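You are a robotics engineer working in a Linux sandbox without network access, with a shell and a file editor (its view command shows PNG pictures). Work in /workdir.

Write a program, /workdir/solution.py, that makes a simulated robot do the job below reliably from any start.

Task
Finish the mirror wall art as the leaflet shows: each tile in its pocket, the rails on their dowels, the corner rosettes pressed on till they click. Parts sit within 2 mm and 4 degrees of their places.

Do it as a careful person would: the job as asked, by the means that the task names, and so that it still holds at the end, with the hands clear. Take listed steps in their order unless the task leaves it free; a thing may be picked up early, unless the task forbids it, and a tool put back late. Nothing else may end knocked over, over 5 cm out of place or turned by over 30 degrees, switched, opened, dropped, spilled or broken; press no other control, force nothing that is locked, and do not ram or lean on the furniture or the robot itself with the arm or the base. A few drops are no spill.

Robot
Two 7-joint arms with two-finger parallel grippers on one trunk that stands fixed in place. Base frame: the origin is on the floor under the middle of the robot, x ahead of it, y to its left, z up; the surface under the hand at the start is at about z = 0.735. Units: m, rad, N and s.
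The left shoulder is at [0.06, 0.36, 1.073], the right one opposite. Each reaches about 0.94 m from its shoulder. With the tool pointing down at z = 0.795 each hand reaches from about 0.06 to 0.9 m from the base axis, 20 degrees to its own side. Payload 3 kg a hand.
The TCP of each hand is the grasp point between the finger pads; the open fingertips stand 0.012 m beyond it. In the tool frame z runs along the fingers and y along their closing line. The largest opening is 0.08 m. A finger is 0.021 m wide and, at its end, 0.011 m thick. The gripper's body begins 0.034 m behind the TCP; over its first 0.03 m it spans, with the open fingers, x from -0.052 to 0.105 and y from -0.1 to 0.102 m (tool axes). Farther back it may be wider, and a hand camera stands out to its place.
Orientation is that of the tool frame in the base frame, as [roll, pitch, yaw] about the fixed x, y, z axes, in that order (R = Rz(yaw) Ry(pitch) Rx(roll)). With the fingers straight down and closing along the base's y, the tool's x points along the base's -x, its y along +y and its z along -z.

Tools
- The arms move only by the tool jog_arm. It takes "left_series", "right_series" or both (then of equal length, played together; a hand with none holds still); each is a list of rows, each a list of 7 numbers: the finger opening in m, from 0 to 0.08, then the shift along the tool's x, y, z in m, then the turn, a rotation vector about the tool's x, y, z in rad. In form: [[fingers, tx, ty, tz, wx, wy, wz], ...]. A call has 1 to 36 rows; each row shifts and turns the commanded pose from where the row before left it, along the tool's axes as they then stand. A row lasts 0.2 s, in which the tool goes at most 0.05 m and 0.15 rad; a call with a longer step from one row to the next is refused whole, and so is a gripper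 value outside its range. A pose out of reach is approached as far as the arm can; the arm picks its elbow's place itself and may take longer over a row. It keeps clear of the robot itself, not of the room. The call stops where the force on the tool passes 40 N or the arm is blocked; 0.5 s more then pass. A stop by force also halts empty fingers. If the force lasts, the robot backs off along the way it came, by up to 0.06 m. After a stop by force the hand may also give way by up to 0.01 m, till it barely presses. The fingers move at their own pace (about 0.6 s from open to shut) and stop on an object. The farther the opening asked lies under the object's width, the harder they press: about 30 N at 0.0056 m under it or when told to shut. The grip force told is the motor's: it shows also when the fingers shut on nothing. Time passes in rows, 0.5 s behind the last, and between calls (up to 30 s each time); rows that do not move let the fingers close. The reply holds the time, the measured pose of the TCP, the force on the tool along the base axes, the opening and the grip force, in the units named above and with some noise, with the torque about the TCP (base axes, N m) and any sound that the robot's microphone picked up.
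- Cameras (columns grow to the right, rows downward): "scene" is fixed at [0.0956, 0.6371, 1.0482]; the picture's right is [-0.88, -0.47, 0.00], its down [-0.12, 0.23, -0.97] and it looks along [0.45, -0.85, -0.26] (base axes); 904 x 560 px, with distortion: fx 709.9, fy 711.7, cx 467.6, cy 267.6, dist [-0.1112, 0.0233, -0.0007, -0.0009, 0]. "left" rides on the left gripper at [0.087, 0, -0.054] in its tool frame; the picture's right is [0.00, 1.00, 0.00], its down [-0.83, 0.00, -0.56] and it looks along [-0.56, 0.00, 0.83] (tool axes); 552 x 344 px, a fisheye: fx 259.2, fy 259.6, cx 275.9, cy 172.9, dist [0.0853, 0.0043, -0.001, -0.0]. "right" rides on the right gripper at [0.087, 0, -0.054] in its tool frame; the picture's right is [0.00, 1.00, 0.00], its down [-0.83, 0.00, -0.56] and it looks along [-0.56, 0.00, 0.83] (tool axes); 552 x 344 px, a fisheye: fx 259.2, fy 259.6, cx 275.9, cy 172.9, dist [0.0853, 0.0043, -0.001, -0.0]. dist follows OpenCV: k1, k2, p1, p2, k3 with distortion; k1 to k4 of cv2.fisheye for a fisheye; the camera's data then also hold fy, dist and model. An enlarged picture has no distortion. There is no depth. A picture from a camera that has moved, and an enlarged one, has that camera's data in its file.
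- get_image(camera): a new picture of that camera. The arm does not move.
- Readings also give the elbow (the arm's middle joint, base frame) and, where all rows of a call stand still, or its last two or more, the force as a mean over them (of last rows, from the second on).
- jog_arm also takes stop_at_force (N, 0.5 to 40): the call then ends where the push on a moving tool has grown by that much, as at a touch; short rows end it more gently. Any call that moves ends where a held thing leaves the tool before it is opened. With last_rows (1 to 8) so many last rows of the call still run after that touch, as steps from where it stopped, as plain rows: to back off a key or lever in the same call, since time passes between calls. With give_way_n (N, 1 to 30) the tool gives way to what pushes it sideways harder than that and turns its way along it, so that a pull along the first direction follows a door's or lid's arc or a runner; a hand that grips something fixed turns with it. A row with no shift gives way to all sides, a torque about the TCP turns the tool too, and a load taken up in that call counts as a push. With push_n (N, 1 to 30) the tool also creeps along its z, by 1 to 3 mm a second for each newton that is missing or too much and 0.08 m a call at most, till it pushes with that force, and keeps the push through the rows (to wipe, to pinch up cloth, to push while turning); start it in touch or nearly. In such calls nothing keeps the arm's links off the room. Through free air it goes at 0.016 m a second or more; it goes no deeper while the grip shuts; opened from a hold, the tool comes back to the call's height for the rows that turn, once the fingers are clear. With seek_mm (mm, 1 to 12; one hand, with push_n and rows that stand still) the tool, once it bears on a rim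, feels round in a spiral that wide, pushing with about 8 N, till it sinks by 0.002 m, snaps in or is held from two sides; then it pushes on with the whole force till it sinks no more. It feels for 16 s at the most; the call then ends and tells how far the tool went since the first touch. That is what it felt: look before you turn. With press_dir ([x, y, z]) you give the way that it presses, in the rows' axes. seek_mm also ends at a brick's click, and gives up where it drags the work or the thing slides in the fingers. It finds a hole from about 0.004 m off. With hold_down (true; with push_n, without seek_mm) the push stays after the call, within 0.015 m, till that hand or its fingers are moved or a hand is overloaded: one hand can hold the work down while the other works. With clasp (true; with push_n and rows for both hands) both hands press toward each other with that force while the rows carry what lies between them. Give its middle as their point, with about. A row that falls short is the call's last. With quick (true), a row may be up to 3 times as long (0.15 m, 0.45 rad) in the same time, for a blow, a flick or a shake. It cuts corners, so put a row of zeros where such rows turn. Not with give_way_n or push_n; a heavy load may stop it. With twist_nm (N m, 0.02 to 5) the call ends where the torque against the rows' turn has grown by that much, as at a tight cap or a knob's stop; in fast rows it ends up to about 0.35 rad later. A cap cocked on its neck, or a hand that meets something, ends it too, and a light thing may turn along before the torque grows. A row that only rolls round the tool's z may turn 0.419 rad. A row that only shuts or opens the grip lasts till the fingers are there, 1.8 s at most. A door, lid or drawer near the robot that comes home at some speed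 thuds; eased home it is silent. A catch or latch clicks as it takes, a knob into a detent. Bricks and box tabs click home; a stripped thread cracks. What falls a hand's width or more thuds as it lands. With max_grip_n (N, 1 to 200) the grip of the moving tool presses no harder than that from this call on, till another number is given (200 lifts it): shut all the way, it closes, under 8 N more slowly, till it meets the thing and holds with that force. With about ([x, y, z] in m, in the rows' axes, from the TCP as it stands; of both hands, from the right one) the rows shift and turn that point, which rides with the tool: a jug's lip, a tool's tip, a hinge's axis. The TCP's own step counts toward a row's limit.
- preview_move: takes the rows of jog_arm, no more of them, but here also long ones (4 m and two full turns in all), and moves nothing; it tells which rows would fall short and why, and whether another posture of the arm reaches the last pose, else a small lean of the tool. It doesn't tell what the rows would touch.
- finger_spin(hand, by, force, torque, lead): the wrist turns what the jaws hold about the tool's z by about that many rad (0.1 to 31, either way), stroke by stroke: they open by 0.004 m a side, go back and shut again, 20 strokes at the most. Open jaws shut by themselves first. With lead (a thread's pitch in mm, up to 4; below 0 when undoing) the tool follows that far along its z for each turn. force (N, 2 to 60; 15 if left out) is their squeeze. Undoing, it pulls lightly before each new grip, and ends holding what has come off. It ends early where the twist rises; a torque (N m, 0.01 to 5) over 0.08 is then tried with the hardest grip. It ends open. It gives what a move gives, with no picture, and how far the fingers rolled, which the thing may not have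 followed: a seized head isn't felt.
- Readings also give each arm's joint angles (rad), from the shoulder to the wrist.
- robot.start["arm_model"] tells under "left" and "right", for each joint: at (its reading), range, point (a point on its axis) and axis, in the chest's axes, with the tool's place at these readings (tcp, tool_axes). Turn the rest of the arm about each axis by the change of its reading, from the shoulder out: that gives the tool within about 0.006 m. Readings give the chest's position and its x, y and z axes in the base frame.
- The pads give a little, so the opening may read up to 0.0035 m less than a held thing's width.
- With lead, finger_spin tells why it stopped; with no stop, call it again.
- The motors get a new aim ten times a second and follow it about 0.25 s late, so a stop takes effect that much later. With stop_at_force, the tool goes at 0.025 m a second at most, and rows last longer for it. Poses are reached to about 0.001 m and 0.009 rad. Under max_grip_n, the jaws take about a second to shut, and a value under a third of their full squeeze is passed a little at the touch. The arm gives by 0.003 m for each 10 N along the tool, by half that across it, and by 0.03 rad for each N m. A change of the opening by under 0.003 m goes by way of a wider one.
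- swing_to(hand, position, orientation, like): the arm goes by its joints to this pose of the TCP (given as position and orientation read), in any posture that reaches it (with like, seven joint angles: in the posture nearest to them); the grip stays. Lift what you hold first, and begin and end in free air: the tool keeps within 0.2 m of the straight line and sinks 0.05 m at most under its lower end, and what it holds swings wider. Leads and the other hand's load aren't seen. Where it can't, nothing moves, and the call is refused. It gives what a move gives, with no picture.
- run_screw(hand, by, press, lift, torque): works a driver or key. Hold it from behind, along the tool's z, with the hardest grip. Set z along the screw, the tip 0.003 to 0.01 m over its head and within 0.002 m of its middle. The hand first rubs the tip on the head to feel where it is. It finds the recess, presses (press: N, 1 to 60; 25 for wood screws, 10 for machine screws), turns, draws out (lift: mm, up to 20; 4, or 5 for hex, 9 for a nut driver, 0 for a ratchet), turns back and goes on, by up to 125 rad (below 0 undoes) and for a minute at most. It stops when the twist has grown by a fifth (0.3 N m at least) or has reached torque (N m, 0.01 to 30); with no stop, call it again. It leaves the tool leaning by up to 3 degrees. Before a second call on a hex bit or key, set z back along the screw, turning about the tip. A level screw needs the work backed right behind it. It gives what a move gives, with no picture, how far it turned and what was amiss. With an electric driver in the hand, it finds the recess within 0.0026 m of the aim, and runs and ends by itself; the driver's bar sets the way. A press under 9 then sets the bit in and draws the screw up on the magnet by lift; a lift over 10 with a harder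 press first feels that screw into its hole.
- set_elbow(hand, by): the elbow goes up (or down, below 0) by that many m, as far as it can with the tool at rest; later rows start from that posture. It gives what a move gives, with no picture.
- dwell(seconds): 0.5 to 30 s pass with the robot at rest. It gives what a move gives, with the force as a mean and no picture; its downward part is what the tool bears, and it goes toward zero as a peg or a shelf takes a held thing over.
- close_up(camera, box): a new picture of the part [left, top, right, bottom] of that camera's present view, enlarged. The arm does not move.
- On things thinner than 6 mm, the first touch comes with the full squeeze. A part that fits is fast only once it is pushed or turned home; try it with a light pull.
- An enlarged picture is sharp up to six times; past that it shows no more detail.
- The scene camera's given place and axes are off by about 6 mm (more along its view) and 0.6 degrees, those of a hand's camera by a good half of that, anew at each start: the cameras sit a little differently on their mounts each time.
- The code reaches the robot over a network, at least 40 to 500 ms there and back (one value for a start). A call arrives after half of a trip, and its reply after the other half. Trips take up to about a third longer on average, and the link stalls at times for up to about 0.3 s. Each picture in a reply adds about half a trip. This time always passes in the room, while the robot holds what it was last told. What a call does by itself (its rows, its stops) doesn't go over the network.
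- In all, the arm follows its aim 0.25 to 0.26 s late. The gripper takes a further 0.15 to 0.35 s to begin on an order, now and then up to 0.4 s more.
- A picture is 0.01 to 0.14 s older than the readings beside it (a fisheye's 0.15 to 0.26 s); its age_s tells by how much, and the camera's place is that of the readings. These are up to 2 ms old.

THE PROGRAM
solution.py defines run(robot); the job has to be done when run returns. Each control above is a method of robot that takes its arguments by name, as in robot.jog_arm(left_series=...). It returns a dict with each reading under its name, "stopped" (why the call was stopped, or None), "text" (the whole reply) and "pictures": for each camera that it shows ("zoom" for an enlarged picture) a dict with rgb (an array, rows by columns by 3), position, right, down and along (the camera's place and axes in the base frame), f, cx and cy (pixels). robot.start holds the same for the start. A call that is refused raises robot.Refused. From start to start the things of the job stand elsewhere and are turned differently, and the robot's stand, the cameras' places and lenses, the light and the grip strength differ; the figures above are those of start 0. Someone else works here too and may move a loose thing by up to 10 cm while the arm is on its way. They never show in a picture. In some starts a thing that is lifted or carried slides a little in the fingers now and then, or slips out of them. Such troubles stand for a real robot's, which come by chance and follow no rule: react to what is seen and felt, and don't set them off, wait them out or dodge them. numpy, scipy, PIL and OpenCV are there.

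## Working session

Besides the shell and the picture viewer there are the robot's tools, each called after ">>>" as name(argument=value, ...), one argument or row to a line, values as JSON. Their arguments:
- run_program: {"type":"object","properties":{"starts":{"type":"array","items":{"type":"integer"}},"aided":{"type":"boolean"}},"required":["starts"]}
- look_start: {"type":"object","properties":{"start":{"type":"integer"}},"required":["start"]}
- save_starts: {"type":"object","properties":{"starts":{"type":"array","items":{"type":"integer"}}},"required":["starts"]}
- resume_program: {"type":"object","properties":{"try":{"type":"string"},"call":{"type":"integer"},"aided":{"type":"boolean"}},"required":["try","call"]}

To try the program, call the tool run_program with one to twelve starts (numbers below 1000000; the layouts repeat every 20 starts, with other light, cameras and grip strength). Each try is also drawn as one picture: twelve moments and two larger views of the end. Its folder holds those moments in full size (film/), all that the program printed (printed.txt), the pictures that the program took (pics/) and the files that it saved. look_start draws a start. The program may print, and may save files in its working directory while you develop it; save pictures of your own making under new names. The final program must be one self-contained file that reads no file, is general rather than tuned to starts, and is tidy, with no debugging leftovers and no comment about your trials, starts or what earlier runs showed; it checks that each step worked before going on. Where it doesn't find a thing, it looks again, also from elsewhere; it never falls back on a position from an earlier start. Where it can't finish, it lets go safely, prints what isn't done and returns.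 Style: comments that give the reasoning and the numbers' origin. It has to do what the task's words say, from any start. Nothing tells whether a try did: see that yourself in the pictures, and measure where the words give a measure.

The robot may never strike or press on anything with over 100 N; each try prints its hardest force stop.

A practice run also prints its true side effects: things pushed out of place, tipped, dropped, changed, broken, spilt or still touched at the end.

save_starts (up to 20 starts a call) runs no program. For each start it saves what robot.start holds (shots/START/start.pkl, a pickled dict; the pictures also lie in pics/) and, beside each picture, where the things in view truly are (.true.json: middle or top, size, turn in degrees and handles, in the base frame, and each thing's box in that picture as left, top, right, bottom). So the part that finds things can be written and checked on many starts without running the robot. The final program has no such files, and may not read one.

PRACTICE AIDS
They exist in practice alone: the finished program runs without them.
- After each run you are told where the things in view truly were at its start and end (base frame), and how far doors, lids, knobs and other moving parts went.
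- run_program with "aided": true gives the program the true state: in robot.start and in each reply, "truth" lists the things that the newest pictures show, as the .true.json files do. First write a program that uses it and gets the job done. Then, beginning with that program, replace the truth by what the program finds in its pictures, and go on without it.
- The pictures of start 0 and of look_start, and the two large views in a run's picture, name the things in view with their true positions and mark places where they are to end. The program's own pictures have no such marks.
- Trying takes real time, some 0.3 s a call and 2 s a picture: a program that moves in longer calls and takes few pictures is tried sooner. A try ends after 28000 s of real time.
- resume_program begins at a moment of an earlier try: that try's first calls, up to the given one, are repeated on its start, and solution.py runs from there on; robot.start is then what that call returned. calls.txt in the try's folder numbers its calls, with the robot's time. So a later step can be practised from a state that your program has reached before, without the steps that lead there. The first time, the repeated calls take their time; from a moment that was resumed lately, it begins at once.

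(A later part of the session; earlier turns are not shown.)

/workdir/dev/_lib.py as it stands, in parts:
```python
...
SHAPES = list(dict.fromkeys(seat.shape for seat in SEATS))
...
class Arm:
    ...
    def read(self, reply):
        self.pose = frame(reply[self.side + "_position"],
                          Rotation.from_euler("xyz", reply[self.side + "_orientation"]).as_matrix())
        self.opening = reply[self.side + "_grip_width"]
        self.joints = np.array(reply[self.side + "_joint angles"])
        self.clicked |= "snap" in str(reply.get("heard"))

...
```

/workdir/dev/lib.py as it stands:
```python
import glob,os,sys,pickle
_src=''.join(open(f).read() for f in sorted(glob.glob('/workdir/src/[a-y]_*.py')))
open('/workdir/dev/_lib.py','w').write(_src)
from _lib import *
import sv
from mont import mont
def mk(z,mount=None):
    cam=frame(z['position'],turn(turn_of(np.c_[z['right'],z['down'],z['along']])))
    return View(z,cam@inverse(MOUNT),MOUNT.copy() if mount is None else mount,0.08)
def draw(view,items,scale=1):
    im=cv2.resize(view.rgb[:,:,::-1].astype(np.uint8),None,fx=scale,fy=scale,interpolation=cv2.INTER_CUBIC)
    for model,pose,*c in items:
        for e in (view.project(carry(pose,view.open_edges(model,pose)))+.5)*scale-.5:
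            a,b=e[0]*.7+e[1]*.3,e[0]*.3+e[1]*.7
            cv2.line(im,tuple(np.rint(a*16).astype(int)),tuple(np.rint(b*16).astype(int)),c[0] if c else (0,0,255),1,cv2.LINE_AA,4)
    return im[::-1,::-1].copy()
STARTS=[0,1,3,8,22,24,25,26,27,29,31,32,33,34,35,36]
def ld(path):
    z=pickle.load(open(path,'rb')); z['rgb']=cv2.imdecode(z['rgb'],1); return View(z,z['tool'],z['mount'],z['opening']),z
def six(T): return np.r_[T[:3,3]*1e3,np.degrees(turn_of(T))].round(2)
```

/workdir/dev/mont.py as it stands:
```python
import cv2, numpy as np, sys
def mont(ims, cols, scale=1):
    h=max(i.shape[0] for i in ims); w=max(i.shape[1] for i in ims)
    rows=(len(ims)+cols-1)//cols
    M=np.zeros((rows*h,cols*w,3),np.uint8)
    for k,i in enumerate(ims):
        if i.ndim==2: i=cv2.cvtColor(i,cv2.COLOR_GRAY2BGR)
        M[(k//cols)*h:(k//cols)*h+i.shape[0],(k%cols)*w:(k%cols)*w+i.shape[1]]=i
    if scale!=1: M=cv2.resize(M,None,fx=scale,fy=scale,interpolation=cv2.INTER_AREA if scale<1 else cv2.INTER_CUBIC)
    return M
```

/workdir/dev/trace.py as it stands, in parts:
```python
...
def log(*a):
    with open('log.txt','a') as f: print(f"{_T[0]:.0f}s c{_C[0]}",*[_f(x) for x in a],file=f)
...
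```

```bash
cd /workdir; cat > dev/ins.py <<'EOF'
import sys,glob,re
for d in sorted(glob.glob('/workdir/runs/'+sys.argv[1]+'*')):
    L=open(d+'/log.txt').read().split('\n'); blocks=[]
    for l in L:
        a=l.split()
        if len(a)<3: continue
        if a[2]=='take': blocks.append([l])
        elif blocks: blocks[-1].append(l)
    for b in blocks:
        P=[l for l in b if ' push ' in l]
        if len(P)>=int(sys.argv[2]):
            h=[l for l in b if ' held ' in l][0]; i=[l for l in b if ' insert ' in l][0]
            print(d[-7:],i.split()[1],i.split()[3],i.split()[4],h.split('held')[1].strip(),'|',' '.join(re.sub(r'.*push (\w)\w+ \[([^,]*), ([^,]*), ([^,]*),.*',r'\1(\2 \3 \4)',p) for p in P))
EOF
python3 dev/ins.py 035 2
```

```text
start60 c174 right seat6 [-0.2, 0.0, 18.9] lean 0.006 0.019 28.9 | F(-0.2 -0.3 3.4) T(-0.2 0.1 0.2)
start60 c290 right seat10 [-0.5, 0.0, 25.4] lean 0.002 0.017 28.8 | F(-0.0 0.3 6.5) T(-0.2 -0.1 1.3)
start61 c52 right seat3 [0.2, 0.0, 19.1] lean 0.005 0.029 34.6 | F(-0.3 0.6 6.5) T(0.6 0.5 0.4)
start61 c173 right seat5 [-0.5, 0.0, 18.4] lean 0.006 0.019 35.0 | F(0.2 0.5 3.0) F(1.1 -0.1 2.5) F(2.1 0.3 4.4) F(-0.2 -0.2 8.8) F(0.2 1.5 4.4) T(0.1 -0.5 0.8)
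start61 c267 right seat9 [-0.0, 0.0, 18.8] lean 0.004 0.023 35.3 | F(-0.5 0.8 3.1) T(-0.6 -0.2 1.2)
start61 c299 right seat8 [0.1, 0.0, 19.0] lean 0.007 0.023 35.4 | F(0.0 0.1 2.5) T(0.8 -0.8 2.5)
start61 c460 right seat13 [0.4, 0.0, 26.3] lean 0.007 0.017 34.8 | F(-0.0 0.1 8.0) F(0.0 0.4 7.9) F(2.0 0.2 8.2) T(-2.8 0.4 0.5)
start61 c496 right seat16 [0.1, 0.0, 36.7] lean 0.004 0.034 34.2 | F(1.5 -0.7 11.6) T(-1.0 0.1 -0.2)
start64 c115 left seat0 [-0.1, 0.0, 19.0] lean 0.009 0.029 36.6 | F(0.3 0.4 4.1) T(-0.6 0.2 0.0)
start65 c56 right seat3 [-0.0, 0.0, 18.6] lean 0.005 0.029 42.9 | F(-0.3 0.6 3.0) F(-0.8 0.5 4.5) T(1.3 -0.4 1.0)
start65 c274 right seat7 [-0.2, 0.0, 18.5] lean 0.007 0.023 43.1 | F(-0.2 0.7 3.1) F(0.0 0.1 4.9) F(1.5 0.2 6.2) F(-2.6 -1.1 5.2) F(-0.2 1.5 4.0) T(-0.5 -0.2 0.9)
start65 c530 right seat15 [0.1, 0.0, 36.3] lean 0.003 0.034 42.5 | F(0.9 -0.4 21.8) T(-0.3 0.0 -0.8)
start67 c393 right seat13 [0.0, 0.0, 25.4] lean 0.002 0.017 35.2 | F(0.9 0.2 7.9) T(-0.0 -0.2 0.3)
start69 c235 right seat9 [-0.1, 0.0, 18.6] lean 0.002 0.023 28.8 | F(-0.6 0.8 3.2) T(0.1 0.2 0.8)
start70 c142 right seat5 [-0.2, 0.0, 19.2] lean 0.005 0.019 24.9 | F(-0.8 0.9 3.1) T(0.4 0.5 0.6)
start70 c296 right seat8 [-0.0, -0.0, 21.9] lean 0.251 0.023 24.1 | F(-1.1 1.0 5.0) F(-0.3 0.8 4.2) F(2.5 -0.8 4.7) T(-3.6 -0.2 4.6)
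start70 c366 right seat10 [0.2, 0.0, 25.6] lean 0.005 0.017 24.0 | F(-0.5 0.6 6.8) T(-0.2 0.2 0.8)
start70 c521 right seat14 [1.4, 0.0, 35.5] lean 0.007 0.035 23.4 | F(0.0 1.1 21.4) T(-0.4 -0.0 -0.9)
start75 c354 right seat12 [-0.5, 0.0, 26.3] lean 0.004 0.017 37.1 | F(-0.4 -0.1 8.0) F(-0.8 0.0 8.1) F(2.1 0.8 8.4) T(-2.2 -0.7 0.7)
start75 c400 right seat13 [-0.1, 0.0, 26.1] lean 0.002 0.017 36.6 | F(0.2 -0.5 7.6) F(-0.2 0.3 8.3) F(1.6 -0.0 8.3) T(-2.1 0.3 0.2)
start76 c75 right seat0 [-0.0, 0.0, 19.1] lean 0.003 0.029 23.7 | F(0.5 0.3 3.4) F(0.2 1.0 3.8) F(2.7 -0.3 5.3) T(-0.6 -0.2 0.0)
start76 c448 right seat14 [-0.6, 0.0, 36.4] lean 0.007 0.034 24.3 | F(0.3 -0.7 21.2) T(0.1 -0.1 -0.6)
start76 c470 right seat16 [-0.5, 0.0, 35.5] lean 0.006 0.035 24.2 | F(3.0 -0.4 11.8) F(-1.5 -0.1 20.9) F(2.6 -0.5 10.8) F(-2.5 0.2 21.4) F(1.7 1.0 20.7) F(1.4 -2.1 11.2) F(3.9 0.0 11.2) F(-3.3 0.8 21.1) F(6.8 0.7 11.4) F(-6.3 1.0 21.0)
start77 c56 left seat2 [0.3, 0.0, 18.7] lean 0.0 0.029 23.0 | F(0.9 0.6 3.7) T(-0.4 0.6 0.3)
start79 c52 right seat3 [0.7, 0.0, 18.1] lean 0.006 0.029 20.0 | F(0.6 0.1 4.4) T(-0.2 0.4 0.4)
start79 c126 right seat2 [-0.6, 0.0, 18.7] lean 0.002 0.029 20.2 | F(0.1 0.8 3.1) T(1.0 0.1 0.4)
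start79 c287 right seat11 [0.0, 0.0, 25.8] lean 0.005 0.017 20.0 | F(0.3 -0.1 7.0) T(-0.4 0.9 1.1)
```

```bash
cd /workdir; sh(){ awk -v c="$2" -v n="$3" '$3=="take"{t=NR} {L[NR]=$0} $3=="insert" && $2==c {s=t} END{for(i=s-1;i<s+n;i++) print L[i]}' runs/$1/log.txt | grep -v "state\|park\| room \|swing" | uniq -w 40 | cut -c1-130; }; sh 035_start61 c460 16; echo; sh 035_start75 c354 16; echo; sh 035_start75 c400 16; echo;  sh 035_start76 c470 24
```

```text
849s c453  inspect v97 <short rail 0.89 [0.435, -0.563]> True [435.2, -563.2, 735.0, -160.8] []
849s c454 take right <short rail 0.89 [0.435, -0.563]> [0.0, 0.0, 25.6, -0.0] 0.03
855s c456     fit v98 short rail 0.851 [0.0, 0.2, 0.0, 0.0, 0.0, -0.0]
859s c458     lower 21.4 6 -> False 21.1 [-0.6, 0.7, -0.4]
862s c460   held [0.4, 0.0, 26.3] lean 0.007 0.017 34.8
862s c460 insert right seat13 [420.5, -131.3, 744.0, 177.4]
866s c462     fit v99 short rail 0.704 [-3.2, 0.3, 0.0, -0.0, -0.0, 0.1]
866s c462     fit v99 short rail 0.605 [-8.0, -0.0, -1.8, 0.0, 0.4, 0.1]
866s c462     fit v99 panel 0.715 [0.2, 0.8, 0.0, 0.0, 0.0, -0.2]
866s c462     fit v99 panel 0.718 [0.2, 0.8, 0.0, 0.0, 0.0, -0.2]
872s c465     lower 12.3 4 -> True 3.8 [0.0, 0.5, 1.2]
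874s c466     lower 8.5 7 -> True 0.0 [0.3, -0.3, 0.8]
874s c466   push False [-0.0, 0.1, 8.0, 0.3, -0.0, -0.2]
876s c468     fit v100 short rail 0.769 [0.1, 0.0, 0.0, -0.0, -0.0, 0.1]
876s c468     fit v100 short rail 0.752 [-8.0, -0.0, 0.2, 0.0, -0.5, 0.0]
876s c468     fit v100 panel 0.556 [-0.3, 0.1, -0.0, -0.0, -0.0, 0.1]
876s c468     fit v100 panel 0.606 [-0.4, -0.2, 0.0, -0.0, 0.0, 0.2]

749s c349 take right <short rail 0.86 [0.44, -0.517]> [0.0, 0.0, 25.6, -0.0] 0.03
754s c351     fit v79 short rail 0.848 [-0.0, -0.3, 0.0, 0.0, -0.0, -0.0]
759s c353     lower 21.7 6 -> False 21.0 [-0.1, 0.8, -1.2]
761s c354   held [-0.5, 0.0, 26.3] lean 0.004 0.017 37.1
761s c354 insert right seat12 [408.6, -343.3, 744.0, 178.8]
764s c356     fit v80 short rail 0.772 [-2.8, -0.1, 0.0, 0.0, -0.0, 0.0]
764s c356     fit v80 short rail 0.749 [-7.9, -0.1, 0.2, 0.0, -0.0, 0.0]
764s c356     fit v80 panel 0.771 [-0.3, 0.1, 0.0, 0.0, -0.0, 0.1]
764s c356     fit v80 panel 0.794 [-0.6, 0.5, -0.0, -0.0, 0.0, -0.1]
769s c358     lower 12.0 4 -> True 3.5 [-0.1, 0.2, 0.4]
770s c359     lower 8.5 7 -> True 0.0 [0.3, 0.1, 0.7]
770s c359   push False [-0.4, -0.1, 8.0, 0.2, -0.0, -0.0]
772s c361     fit v81 short rail 0.776 [-0.0, -0.0, 0.0, 0.0, 0.0, -0.1]
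772s c361     fit v81 short rail 0.785 [-0.1, -0.0, 0.2, 0.0, 0.3, -0.1]
772s c361     fit v81 panel 0.659 [-0.0, -0.1, -0.0, 0.0, 0.0, -0.0]
772s c361     fit v81 panel 0.694 [-0.3, 0.3, -0.0, -0.0, 0.0, -0.3]

849s c394  inspect v86 <short rail 0.86 [0.411, -0.488]> True [410.8, -487.9, 734.7, 179.4] []
849s c395 take right <short rail 0.86 [0.411, -0.488]> [0.0, 0.0, 25.6, -0.0] 0.03
854s c397     fit v87 short rail 0.841 [0.0, -0.3, 0.0, 0.0, 0.0, -0.1]
859s c399     lower 21.7 6 -> False 21.1 [0.2, -0.2, 0.1]
860s c400   held [-0.1, 0.0, 26.1] lean 0.002 0.017 36.6
860s c400 insert right seat13 [414.9, -70.6, 744.0, 178.7]
865s c402     fit v88 short rail 0.716 [-3.1, -0.1, 0.0, -0.0, -0.0, -0.0]
865s c402     fit v88 short rail 0.73 [-0.2, -0.2, 1.8, 0.0, 2.2, 0.1]
865s c402     fit v88 panel 0.44 [0.2, 0.0, -0.0, -0.0, 0.0, -0.3]
865s c402     fit v88 panel 0.747 [-0.2, -1.7, -0.0, -0.0, -0.0, -0.1]
871s c405     lower 12.0 4 -> True 3.9 [-0.3, 0.2, 0.2]
873s c406     lower 8.1 7 -> True 0.0 [-0.3, 0.0, 0.5]
873s c406   push False [0.2, -0.5, 7.6, -0.1, 0.1, 0.3]
875s c408     fit v89 short rail 0.789 [0.1, -0.0, 0.0, 0.0, -0.0, -0.1]
875s c408     fit v89 short rail 0.792 [0.1, -0.0, 0.2, 0.0, 0.1, -0.1]
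875s c408     fit v89 panel 0.681 [0.1, 0.1, -0.0, -0.0, 0.0, 0.0]
875s c408     fit v89 panel 0.682 [0.1, 0.1, -0.0, -0.0, 0.0, 0.0]

791s c464 take right <rosette 0.78 [0.653, -0.292]> [0.0, 0.0, 36.0, 180.0] 0.048
795s c466     fit v90 rosette 0.726 [-0.6, -0.2, -0.0, 0.0, 0.0, -0.0]
799s c468     lower 21.2 6 -> False 21.6 [0.5, -1.1, 0.7]
802s c470   held [-0.5, 0.0, 35.5] lean 0.006 0.035 24.2
802s c470 insert right seat16 [558.2, -432.6, 744.0, -1.2]
804s c472     fit v91 rosette 0.725 [-0.2, -0.0, -0.0, -0.0, -0.0, -0.0]
804s c472     fit v91 panel 0.725 [0.2, 0.5, 0.0, -0.0, 0.0, 0.0]
804s c472     fit v91 panel 0.729 [0.3, 0.5, -0.0, -0.0, 0.0, 0.0]
811s c475     lower 24.5 4 -> True 13.2 [0.0, 0.5, 0.7]
812s c476     lower 11.3 7 -> True -0.5 [0.5, -0.1, 1.2]
812s c476   push False [3.0, -0.4, 11.8, 0.0, -0.3, -0.1]
814s c478     fit v92 rosette 0.669 [-0.4, -0.0, -0.0, -0.0, -0.0, -0.0]
814s c478     fit v92 rosette 0.752 [0.6, -0.1, -0.9, -0.0, 0.0, -0.0]
814s c478     fit v92 panel 0.726 [0.0, -0.4, 0.0, -0.0, -0.0, -0.1]
814s c478     fit v92 panel 0.723 [0.0, -0.4, 0.0, -0.0, -0.0, -0.1]
817s c480     lower 24.1 4 -> True 3.0 [0.1, 0.6, 1.0]
818s c481     lower 21.1 7 -> True 0.2 [-0.8, 0.1, -0.6]
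818s c481   push False [-1.5, -0.1, 20.9, 0.1, -0.2, 0.0]
820s c483     fit v93 rosette 0.674 [-0.0, 0.1, 0.0, -0.0, 0.0, -0.0]
820s c483     fit v93 rosette 0.744 [-0.4, -0.0, -0.4, -0.0, 1.1, 0.0]
820s c483     fit v93 panel 0.722 [-0.0, 0.0, 0.0, -0.0, -0.0, 0.0]
826s c485     lower 24.8 4 -> True 14.0 [0.7, -0.3, 0.0]
827s c486     lower 10.8 7 -> True 0.0 [0.5, 0.2, -0.4]
```

```bash
cd /workdir; awk '$1>=471 && $1<=501' runs/035_start76/joints.txt | cut -c1-110; cd dev; python3 - <<'EOF'
from lib import *
ims=[]
for d,n in (('035_start61',99),('035_start75',80),('035_start75',88)):
    v,z=ld(f'../runs/{d}/v{n}.pkl'); sh=[s for s in SHAPES if s.name=='short rail'][0]
    ims.append(draw(v,[(sh,v.tool@z['held'])],1))
cv2.imwrite('o.png',np.hstack(ims))
EOF
```

```text
471 804 right [554.0, -431.9, 820.7, 178.8] [0.48, 0.401, -0.569, 2.374, 0.476, 0.473, -0.461] [0.2467, -0.312
473 806 right [560.0, -433.1, 803.1, 178.7] [0.435, 0.456, -0.515, 2.344, 0.531, 0.443, -0.501] [0.2622, -0.30
474 807 right [558.9, -433.1, 804.0, 178.7] [0.436, 0.452, -0.517, 2.347, 0.529, 0.443, -0.501] [0.2634, -0.31
475 811 right [559.1, -432.8, 790.8, 178.8] [0.408, 0.485, -0.483, 2.337, 0.56, 0.422, -0.522] [0.2712, -0.313
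476 812 right [561.2, -433.3, 791.3, 178.7] [0.407, 0.489, -0.483, 2.33, 0.559, 0.426, -0.52] [0.2687, -0.311,
477 814 right [560.8, -432.9, 799.2, 178.7] [0.428, 0.469, -0.508, 2.335, 0.527, 0.449, -0.496] [0.2627, -0.31
479 815 right [556.7, -433.2, 804.1, 178.7] [0.431, 0.447, -0.513, 2.356, 0.525, 0.438, -0.497] [0.26, -0.3123
480 817 right [556.3, -432.7, 801.1, 178.7] [0.426, 0.452, -0.506, 2.356, 0.531, 0.433, -0.503] [0.2625, -0.31
481 818 right [555.5, -433.0, 800.9, 178.7] [0.426, 0.452, -0.504, 2.358, 0.531, 0.431, -0.503] [0.2593, -0.31
482 820 right [555.6, -432.8, 808.5, 178.7] [0.438, 0.431, -0.522, 2.363, 0.51, 0.443, -0.487] [0.2551, -0.313
484 822 right [559.0, -433.1, 804.8, 178.7] [0.428, 0.445, -0.506, 2.358, 0.529, 0.419, -0.499] [0.2606, -0.30
485 826 right [559.5, -433.3, 790.8, 178.7] [0.398, 0.48, -0.468, 2.346, 0.562, 0.396, -0.524] [0.2698, -0.310
486 827 right [559.5, -433.3, 790.8, 178.7] [0.396, 0.48, -0.468, 2.346, 0.56, 0.396, -0.522] [0.2698, -0.3101
487 829 right [559.6, -432.1, 799.8, 178.7] [0.414, 0.457, -0.489, 2.354, 0.538, 0.41, -0.503] [0.2623, -0.312
489 830 right [556.0, -433.6, 803.2, 178.7] [0.417, 0.443, -0.499, 2.361, 0.524, 0.429, -0.499] [0.2611, -0.31
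490 831 right [555.6, -432.7, 804.5, 178.7] [0.421, 0.438, -0.501, 2.363, 0.52, 0.429, -0.496] [0.2549, -0.314
491 833 right [555.1, -432.9, 800.7, 178.7] [0.414, 0.447, -0.492, 2.361, 0.529, 0.422, -0.503] [0.2614, -0.31
492 835 right [555.3, -432.6, 800.7, 178.7] [0.412, 0.447, -0.49, 2.361, 0.529, 0.424, -0.501] [0.2614, -0.313
493 836 right [554.9, -432.7, 808.0, 178.7] [0.426, 0.428, -0.508, 2.368, 0.508, 0.433, -0.487] [0.2543, -0.31
495 837 right [557.9, -431.4, 805.0, 178.6] [0.422, 0.44, -0.497, 2.365, 0.52, 0.415, -0.489] [0.2598, -0.3118
496 838 right [556.8, -431.8, 805.8, 179.2] [0.414, 0.431, -0.489, 2.374, 0.525, 0.403, -0.506] [0.2542, -0.31
497 839 right [556.6, -430.6, 804.2, 178.7] [0.422, 0.438, -0.496, 2.368, 0.52, 0.41, -0.489] [0.26, -0.3166, 
498 840 right [556.5, -430.5, 804.2, 178.7] [0.422, 0.438, -0.496, 2.37, 0.52, 0.41, -0.489] [0.26, -0.3166, 1
499 841 right [558.4, -431.3, 804.3, 178.7] [0.403, 0.438, -0.48, 2.363, 0.538, 0.412, -0.508] [0.2602, -0.315
500 843 right [559.1, -431.8, 801.1, 178.7] [0.396, 0.447, -0.471, 2.358, 0.545, 0.407, -0.515] [0.2609, -0.31
501 845 right [558.8, -432.1, 800.7, 178.7] [0.394, 0.447, -0.469, 2.36, 0.545, 0.405, -0.515] [0.2645, -0.317
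```

View /workdir/dev/o.png

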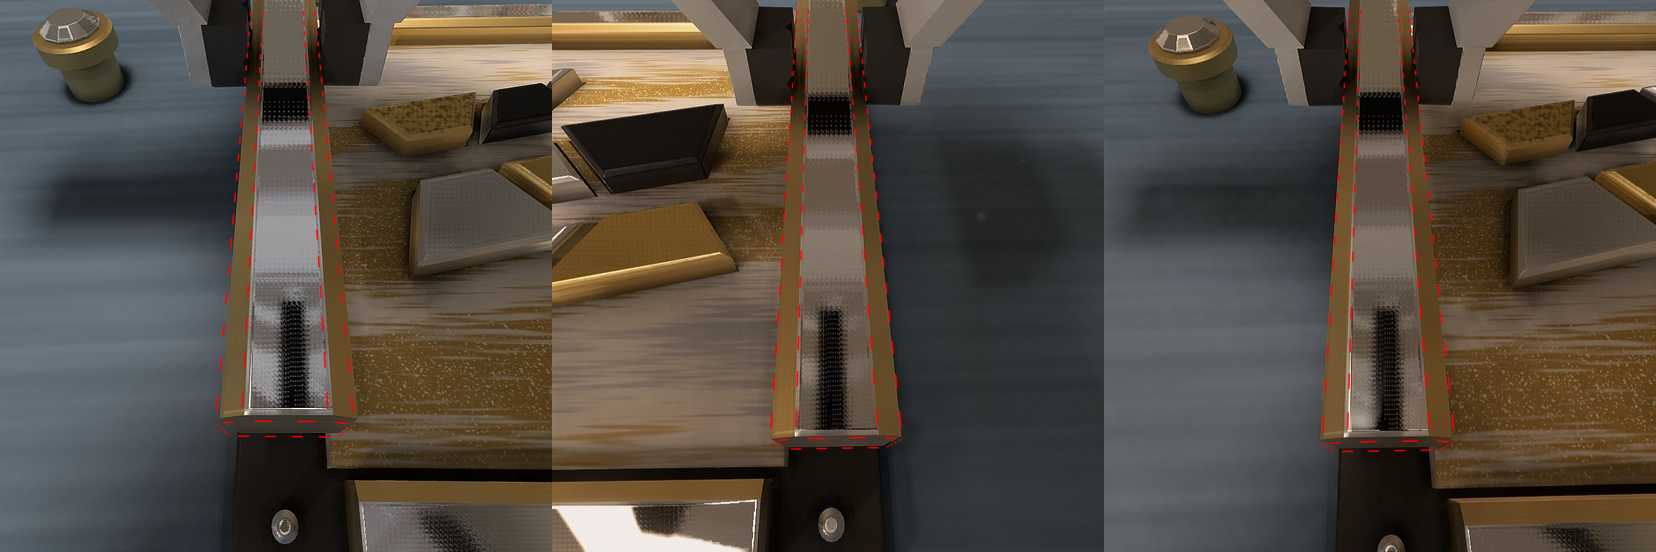

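```bash
cd /workdir; ls; wc -l src/*.py; cat src/e_arm.py
```

```text
dev
pics
runs
shots
solution.py
src
src_ctx5
src_ctx6
start0
  146 src/a_geom.py
  101 src/b_kit.py
  210 src/c_vision.py
  243 src/d_survey.py
  279 src/e_arm.py
  234 src/f_plan.py
  467 src/g_job.py
 1680 total


# ---------------------------------------------------------------- the arms

OPEN, TIP = 0.08, 12 * MM                          # widest opening; fingertips beyond the TCP
CRUISE = TABLE + 0.06                              # what is carried clears a rosette on the panel by 13 mm
DOWN = np.diag([-1.0, 1.0, -1.0])                  # fingers down, camera toward the robot
# The hand in the tool's frame, from the robot's description and the pictures of it.
HAND = [block((-0.028, 0.028), ys, (-0.105, -0.034)) for ys in ((-0.104, 0), (0, 0.104))] + [
    block((-0.052, 0), (-0.019, 0.019), (-0.08, -0.037)),                       # box opposite the camera
    Solid([(x, y, z) for y in (-0.016, 0.016)                                   # camera and its bracket
           for x, z in ((0.106, -0.066), (0.091, -0.046), (0.084, -0.081), (0.02, -0.055), (0.02, -0.105))]),
    block((-0.044, 0.044), (-0.09, 0.044), (-0.16, -0.105)),                    # flange
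    column(ring(circle(0.07, 8), 0), -0.28, -0.16),                             # wrist
]


class Trouble(Exception):
    """A step did not go as planned, so the table has to be looked at anew."""


def hand_solids(tool, opening):
    return [solid.at(tool) for solid in HAND + finger_solids(opening)]


def hand_pose(position, yaw, lean=(0, 0, 0)):
    """The tool pointing down, turned by yaw, then leaned by a level rotation vector."""
    return frame(position, turn(lean) @ turn(UP * yaw) @ DOWN)


def toward(bearing, angle):
    """The lean that points the fingers along a bearing."""
    return np.cross(heading(bearing), UP) * angle


def yaw_and_lean(pose):
    axis = np.cross(pose[:3, 2], UP)
    lean = axis / np.sinc(np.arccos(np.clip(-pose[2, 2], -1, 1)) / np.pi)
    return yaw_of(turn(-lean) @ pose[:3, :3] @ DOWN), lean


def camera_pose(target, distance, yaw, pitch):
    """The tool's pose at which its camera looks at a point from a distance; at pitch 0.6, straight down."""
    pose = hand_pose((0, 0, 0), yaw, toward(yaw + np.pi, pitch))
    return shifted(pose, target - carry(pose @ MOUNT, (0, 0, distance)))


def clearance(solids, obstacles, enough):
    """The least gap between two sets of solids, counted up to enough."""
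    least, (lows, highs) = enough, np.array([other.box for other in obstacles]).swapaxes(0, 1)
    for solid in solids:
        for near in np.flatnonzero(np.maximum(lows - solid.box[1], solid.box[0] - highs).max(1) < least):
            least = min(least, solid.gap(obstacles[near]))
    return least


class Linkage:
    """An arm's joints by the robot's description, to foresee where the elbow goes. It takes many postures at once."""

    def __init__(self, model, chest):
        self.points, self.axes, self.angles = np.add(model["point"], chest), np.array(model["axis"]), model["at"]
        self.lows, self.highs = np.transpose(model["range"])
        self.forward = np.sign((self.points[5] - self.points[3]) @ self.axes[4])       # the forearm's axis, toward the hand
        self.tool = frame(np.add(model["tcp"], chest), turn(turn_of(np.transpose(model["tool_axes"]))))

    def place(self, postures):
        """The tool's poses, and each joint's point and axis."""
        moves = np.tile(np.eye(4), (len(postures), 7, 1, 1))
        turns, shifts = moves[..., :3, :3], moves[..., :3, 3]
        turns[:] = turn(((postures - self.angles)[..., None] * self.axes).reshape(-1, 3)).reshape(turns.shape)
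        shifts[:] = self.points - np.einsum("njab,jb->nja", turns, self.points)
        for joint in range(1, 7):
            moves[:, joint] = moves[:, joint - 1] @ moves[:, joint]
        points, axes = np.einsum("njab,sjb->snja", turns, [self.points, self.axes])
        return moves[:, -1] @ self.tool, points + shifts, axes

    @staticmethod
    def errors(tools, goals):
        turns = Rotation.from_matrix(goals[..., :3, :3] @ tools[:, :3, :3].swapaxes(1, 2))
        return np.c_[goals[..., :3, 3] - tools[:, :3, 3], turns.as_rotvec()]

    def step(self, postures, goal):
        """The robot makes the least change of its joints; one that is at its limit leaves the work to the others."""
        tools, points, axes = self.place(postures)
        errors = self.errors(tools, goal)
        gains = np.concatenate([np.cross(axes, tools[:, None, :3, 3] - points), axes], -1)
        change, free = np.zeros(postures.shape), np.ones(postures.shape, bool)
        for _ in range(2):
            used, rest = gains * free[..., None], errors - np.einsum("njk,nj->nk", gains, change * ~free)
            solved = used @ np.linalg.solve(used.swapaxes(1, 2) @ used + 1e-4 * np.eye(6), rest[..., None])
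            wanted = postures + change * ~free + solved[..., 0]
            change, free = wanted.clip(self.lows, self.highs) - postures, (self.lows < wanted) & (wanted < self.highs)
        return postures + change

    def play(self, postures, poses, obstacles):
        """Leads the arm along poses from each of the postures; returns the least room that each has to spare.

        The links count as balls of 0.055 m radius: two at the elbow, and four along the forearm, which
        passes beside the wrist. They are to keep 0.01 m off things. A twisted upper arm and a joint near
        its limit count as little room, and a tool that falls short as none.
        """
        count, passed = len(postures), []
        for pose in poses:
            postures = self.step(self.step(postures, pose), pose)
            passed.append(postures)
        postures = np.concatenate(passed)
        tools, points, axes = self.place(postures)
        balls = np.array([points[:, 3] + side * axes[:, 3] for side in (-0.055, 0.055)] +
                         [points[:, 5] - back * self.forward * axes[:, 4] + side * axes[:, 5]
                          for back, side in ((0, 0), (0, 0.075), (0.1, 0.06), (0.24, 0))])
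        gaps = np.min([solid.heights(balls).max(-1).min(0) for solid in obstacles], 0) - 0.065
        limits = np.minimum(postures - self.lows, self.highs - postures).min(1)
        misses = np.linalg.norm(self.errors(tools, np.repeat(poses, count, 0)) * np.repeat([1, 0.2], 3), axis=1)
        twists = np.maximum(0.015, 0.1 - 0.05 * np.abs(postures[:, 2]))
        return np.min([gaps, twists, 6 * MM + 0.15 * limits - 2 * misses], 0).reshape(-1, count).min(0)


class Arm:
    """One arm: its newest readings, its moves, its camera, and the thing that it holds."""

    def __init__(self, robot, side):
        self.robot, self.side = robot, side
        self.linkage = Linkage(robot.start["arm_model"][side], robot.start["chest position"])
        self.shoulder = self.linkage.points[0]
        self.mirror = 1 if side == "right" else -1           # the left arm's angles are those of a mirror image
        # The last joint turns the tool about its z, which points down; this is its range as a yaw.
        self.yaws = np.sort(-self.mirror * np.array([self.linkage.lows[6], self.linkage.highs[6]]))
        self.mount, self.grip = MOUNT, OPEN
        self.load = self.held = None               # the thing in the hand, and its pose in the tool's frame
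        self.clicked = False
        self.read(robot.start)
        self.lens = robot.start["pictures"][side]

    def read(self, reply):
        self.pose = frame(reply[self.side + "_position"],
                          Rotation.from_euler("xyz", reply[self.side + "_orientation"]).as_matrix())
        self.opening = reply[self.side + "_grip_width"]
        self.joints = np.array(reply[self.side + "_joint angles"])
        self.clicked |= "snap" in str(reply.get("heard"))

    @property
    def position(self):
        return self.pose[:3, 3]

    def bearing(self, point):
        return np.arctan2(*(point - self.shoulder)[1::-1])

    def wrist_yaw(self, pose):
        """The tool's yaw as the last joint has it, counted through that joint's range."""
        x, y, _ = (self.shoulder - pose[:3, 3]) @ pose[:3, :3]
        return wrap(np.arctan2(y, x) - self.yaws.mean()) + self.yaws.mean()

    def stretch(self, pose):
        """The distance from the shoulder to the point where the wrist's joints meet.

        By the arm's model that point is 0.207 m behind the TCP and 0.088 m to its side, toward the
        shoulder. The arm spans 0.213 m when folded and 0.719 m when stretched.
        """
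        back = self.shoulder - carry(pose, (0, 0, -0.207))
        along = back @ pose[:3, 2]
        return np.hypot(along, np.sqrt(back @ back - along ** 2) - 0.088)

    def strain(self, pose):
        """0 for a pose that is easily reached, 1 and more for one that is out of reach.

        The arm swings its elbow as it likes. That uses up to 0.5 rad of the last joint's range, and lets
        the hand come 0.04 m nearer than the folded arm spans. Near poses are hardest on the way down to them.
        """
        spare = np.abs(self.yaws - self.wrist_yaw(pose)).min()
        folded = self.stretch(shifted(pose, UP * max(0.0, CRUISE + 0.025 - pose[2, 3])))
        return max(0.0, (0.25 - folded) / 0.08, 1 - (0.707 - self.stretch(pose)) / 0.03, 1 - (spare - 0.1) / 0.6)

    def between(self, start, goal, step, swing):
        """Poses on the straight way to a goal, turning the way that the last joint allows."""
        (yaw, lean), (goal_yaw, goal_lean) = yaw_and_lean(start), yaw_and_lean(goal)
        by = wrap(goal_yaw - yaw)
        if abs(by) > 0.2:
            by += 2 * np.pi * np.round((self.wrist_yaw(goal) - self.wrist_yaw(start) - by) / (2 * np.pi))
        way = goal[:3, 3] - start[:3, 3]
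        count = int(max(np.linalg.norm(way) / step, (abs(by) + np.linalg.norm(goal_lean - lean)) / swing)) + 1
        return [hand_pose(start[:3, 3] + way * share, yaw + by * share, lean + (goal_lean - lean) * share)
                for share in np.arange(1, count + 1) / count]

    def along(self, way, step=0.03, swing=0.2):
        """Poses along a way, from its first one on."""
        return way[:1] + [pose for a, b in zip(way, way[1:]) for pose in self.between(a, b, step, swing)]

    def rows(self, goals, step=0.045, swing=0.14):
        """The rows that lead from the present pose through the goals."""
        poses = self.along([self.pose, *goals], step, swing)
        steps = [inverse(a) @ b for a, b in zip(poses, poses[1:])]
        return [[float(value) for value in (self.grip, *by[:3, 3], *turn_of(by))] for by in steps]

    def stage(self, like):
        """A pose in free air before the shoulder, with the wrist turned about as in another pose."""
        bearing = 0.25 * self.mirror
        yaw = np.clip(self.wrist_yaw(like), *(self.yaws + (0.9, -0.9)))
        return hand_pose(self.shoulder + 0.43 * heading(bearing) - 0.06 * UP, bearing + yaw)

    def postures(self, stage):
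        """Ways to hold the tool at a stage, the one with the elbow on top first, then with it ever farther aside."""
        twists = np.outer(sorted(np.linspace(-0.2, 0.2, 21), key=abs), (-1, 0, 1, 0, 0, 0, 0))
        postures = np.array([0.25, -0.3, 0, 2.5, 0, 0.9, -self.mirror * self.wrist_yaw(stage)])
        for _ in range(10):
            postures = self.linkage.step(postures + twists, stage)
        return self.linkage.step(self.linkage.step(postures, stage), stage)

    def can_follow(self, goals):
        """Asks the robot, which also knows where the arm would meet itself, and moves nothing for it."""
        finest = next(rows for scale in itertools.count(1) if len(rows := self.rows(goals, 0.045 * scale, 0.14 * scale)) <= 36)
        try:
            reply = self.robot.preview_move(**{self.side + "_series": finest})
        except self.robot.Refused:
            return False
        return not reply.get(self.side + " hand would fall short")

    def heed(self, reply, may_stop=False):
        """Takes in a move's reply; returns whether it was stopped. A stop that was not asked for is trouble."""
        self.read(reply)
        if self.load and self.opening < self.load.shape.width - 6 * MM:         # the pads give 3.5 mm at most
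            name, self.load = self.load.shape.name, None
            raise Trouble(f"the {name} has slipped out of the hand")
        if reply["stopped"] and not may_stop:
            raise Trouble(f"the {self.side} arm {reply['stopped']}")
        return bool(reply["stopped"])

    def jog(self, rows, **options):
        """Plays rows, 36 to a call; returns whether a touch has stopped them."""
        return any(self.heed(self.robot.jog_arm(**{self.side + "_series": rows[first:first + 36]}, **options),
                             "stop_at_force" in options) for first in range(0, len(rows), 36))

    def move(self, *goals, step=0.045, rest=2):
        """Goes through the goals. The arm runs 0.25 s late: a row of rest keeps it from cutting a corner."""
        self.jog(self.rows([goal for goal in goals for _ in range(2)] + [goals[-1]] * (rest - 1), step))

    def lower(self, depth, force, step=1 * MM):
        """Goes straight down, slowly; returns whether a touch ended it."""
        return self.jog(self.rows([shifted(self.pose, -UP * depth)], step), stop_at_force=force)

    def settle(self, goal):
        """The arm takes its aim in steps of 1 mm and 0.009 rad, so half a diagonal of that is the best to ask for."""
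        for _ in range(4):
            error = inverse(self.pose) @ goal
            if np.linalg.norm(error[:2, 3]) < 0.7 * MM and abs(error[2, 3]) < 0.8 * MM and abs(turn_of(error)[2]) < 0.006:
                return
            self.move(goal, rest=1)
        if np.linalg.norm(goal[:3, 3] - self.position) > 4 * MM:
            raise Trouble(f"the {self.side} arm falls short")

    def raise_elbow(self):
        self.heed(self.robot.set_elbow(hand=self.side, by=0.2))

    def swing(self, stage, posture):
        angles = Rotation.from_matrix(stage[:3, :3]).as_euler("xyz")
        try:
            self.heed(self.robot.swing_to(hand=self.side, position=stage[:3, 3].tolist(), orientation=angles.tolist(),
                                          like=posture.tolist()))
        except self.robot.Refused as refusal:
            raise Trouble(f"the {self.side} arm can't change its posture ({refusal})") from None

    def fingers(self, opening):
        self.grip = float(np.clip(opening, 0, OPEN))
        self.jog(self.rows([self.pose] * 3))

    def look(self, points=None):
        """An enlarged picture that holds these points, or the widest that is of use."""
        lens, box = self.lens, (126, 0, 426, 290)
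        if points is not None:
            seen = carry(inverse(self.pose @ self.mount), points)
            out = np.hypot(seen[:, 0], seen[:, 1]) + 1e-9
            angle = np.arctan2(out, seen[:, 2])
            radius = angle * np.polyval([*lens["dist"][3::-1], 1], angle ** 2)
            pixels = (lens["cx"], lens["cy"]) + lens["f"] * seen[:, :2] * (radius / out)[:, None]
            size = np.array(lens["rgb"].shape[1::-1]) - 1
            box = (*(pixels.min(0) - 2).clip(0, size - 20), *(pixels.max(0) + 2).clip(20, size))
        picture = self.robot.close_up(camera=self.side, box=[int(edge) for edge in box])["pictures"]["zoom"]
        # A picture's own axes are steadier than a reading's, but its place may sit 2 mm off from the readings.
        axes = turn(turn_of(np.column_stack([picture[key] for key in ("right", "down", "along")])))
        return View(picture, frame(self.position, axes @ MOUNT[:3, :3].T), self.mount, self.opening)
```

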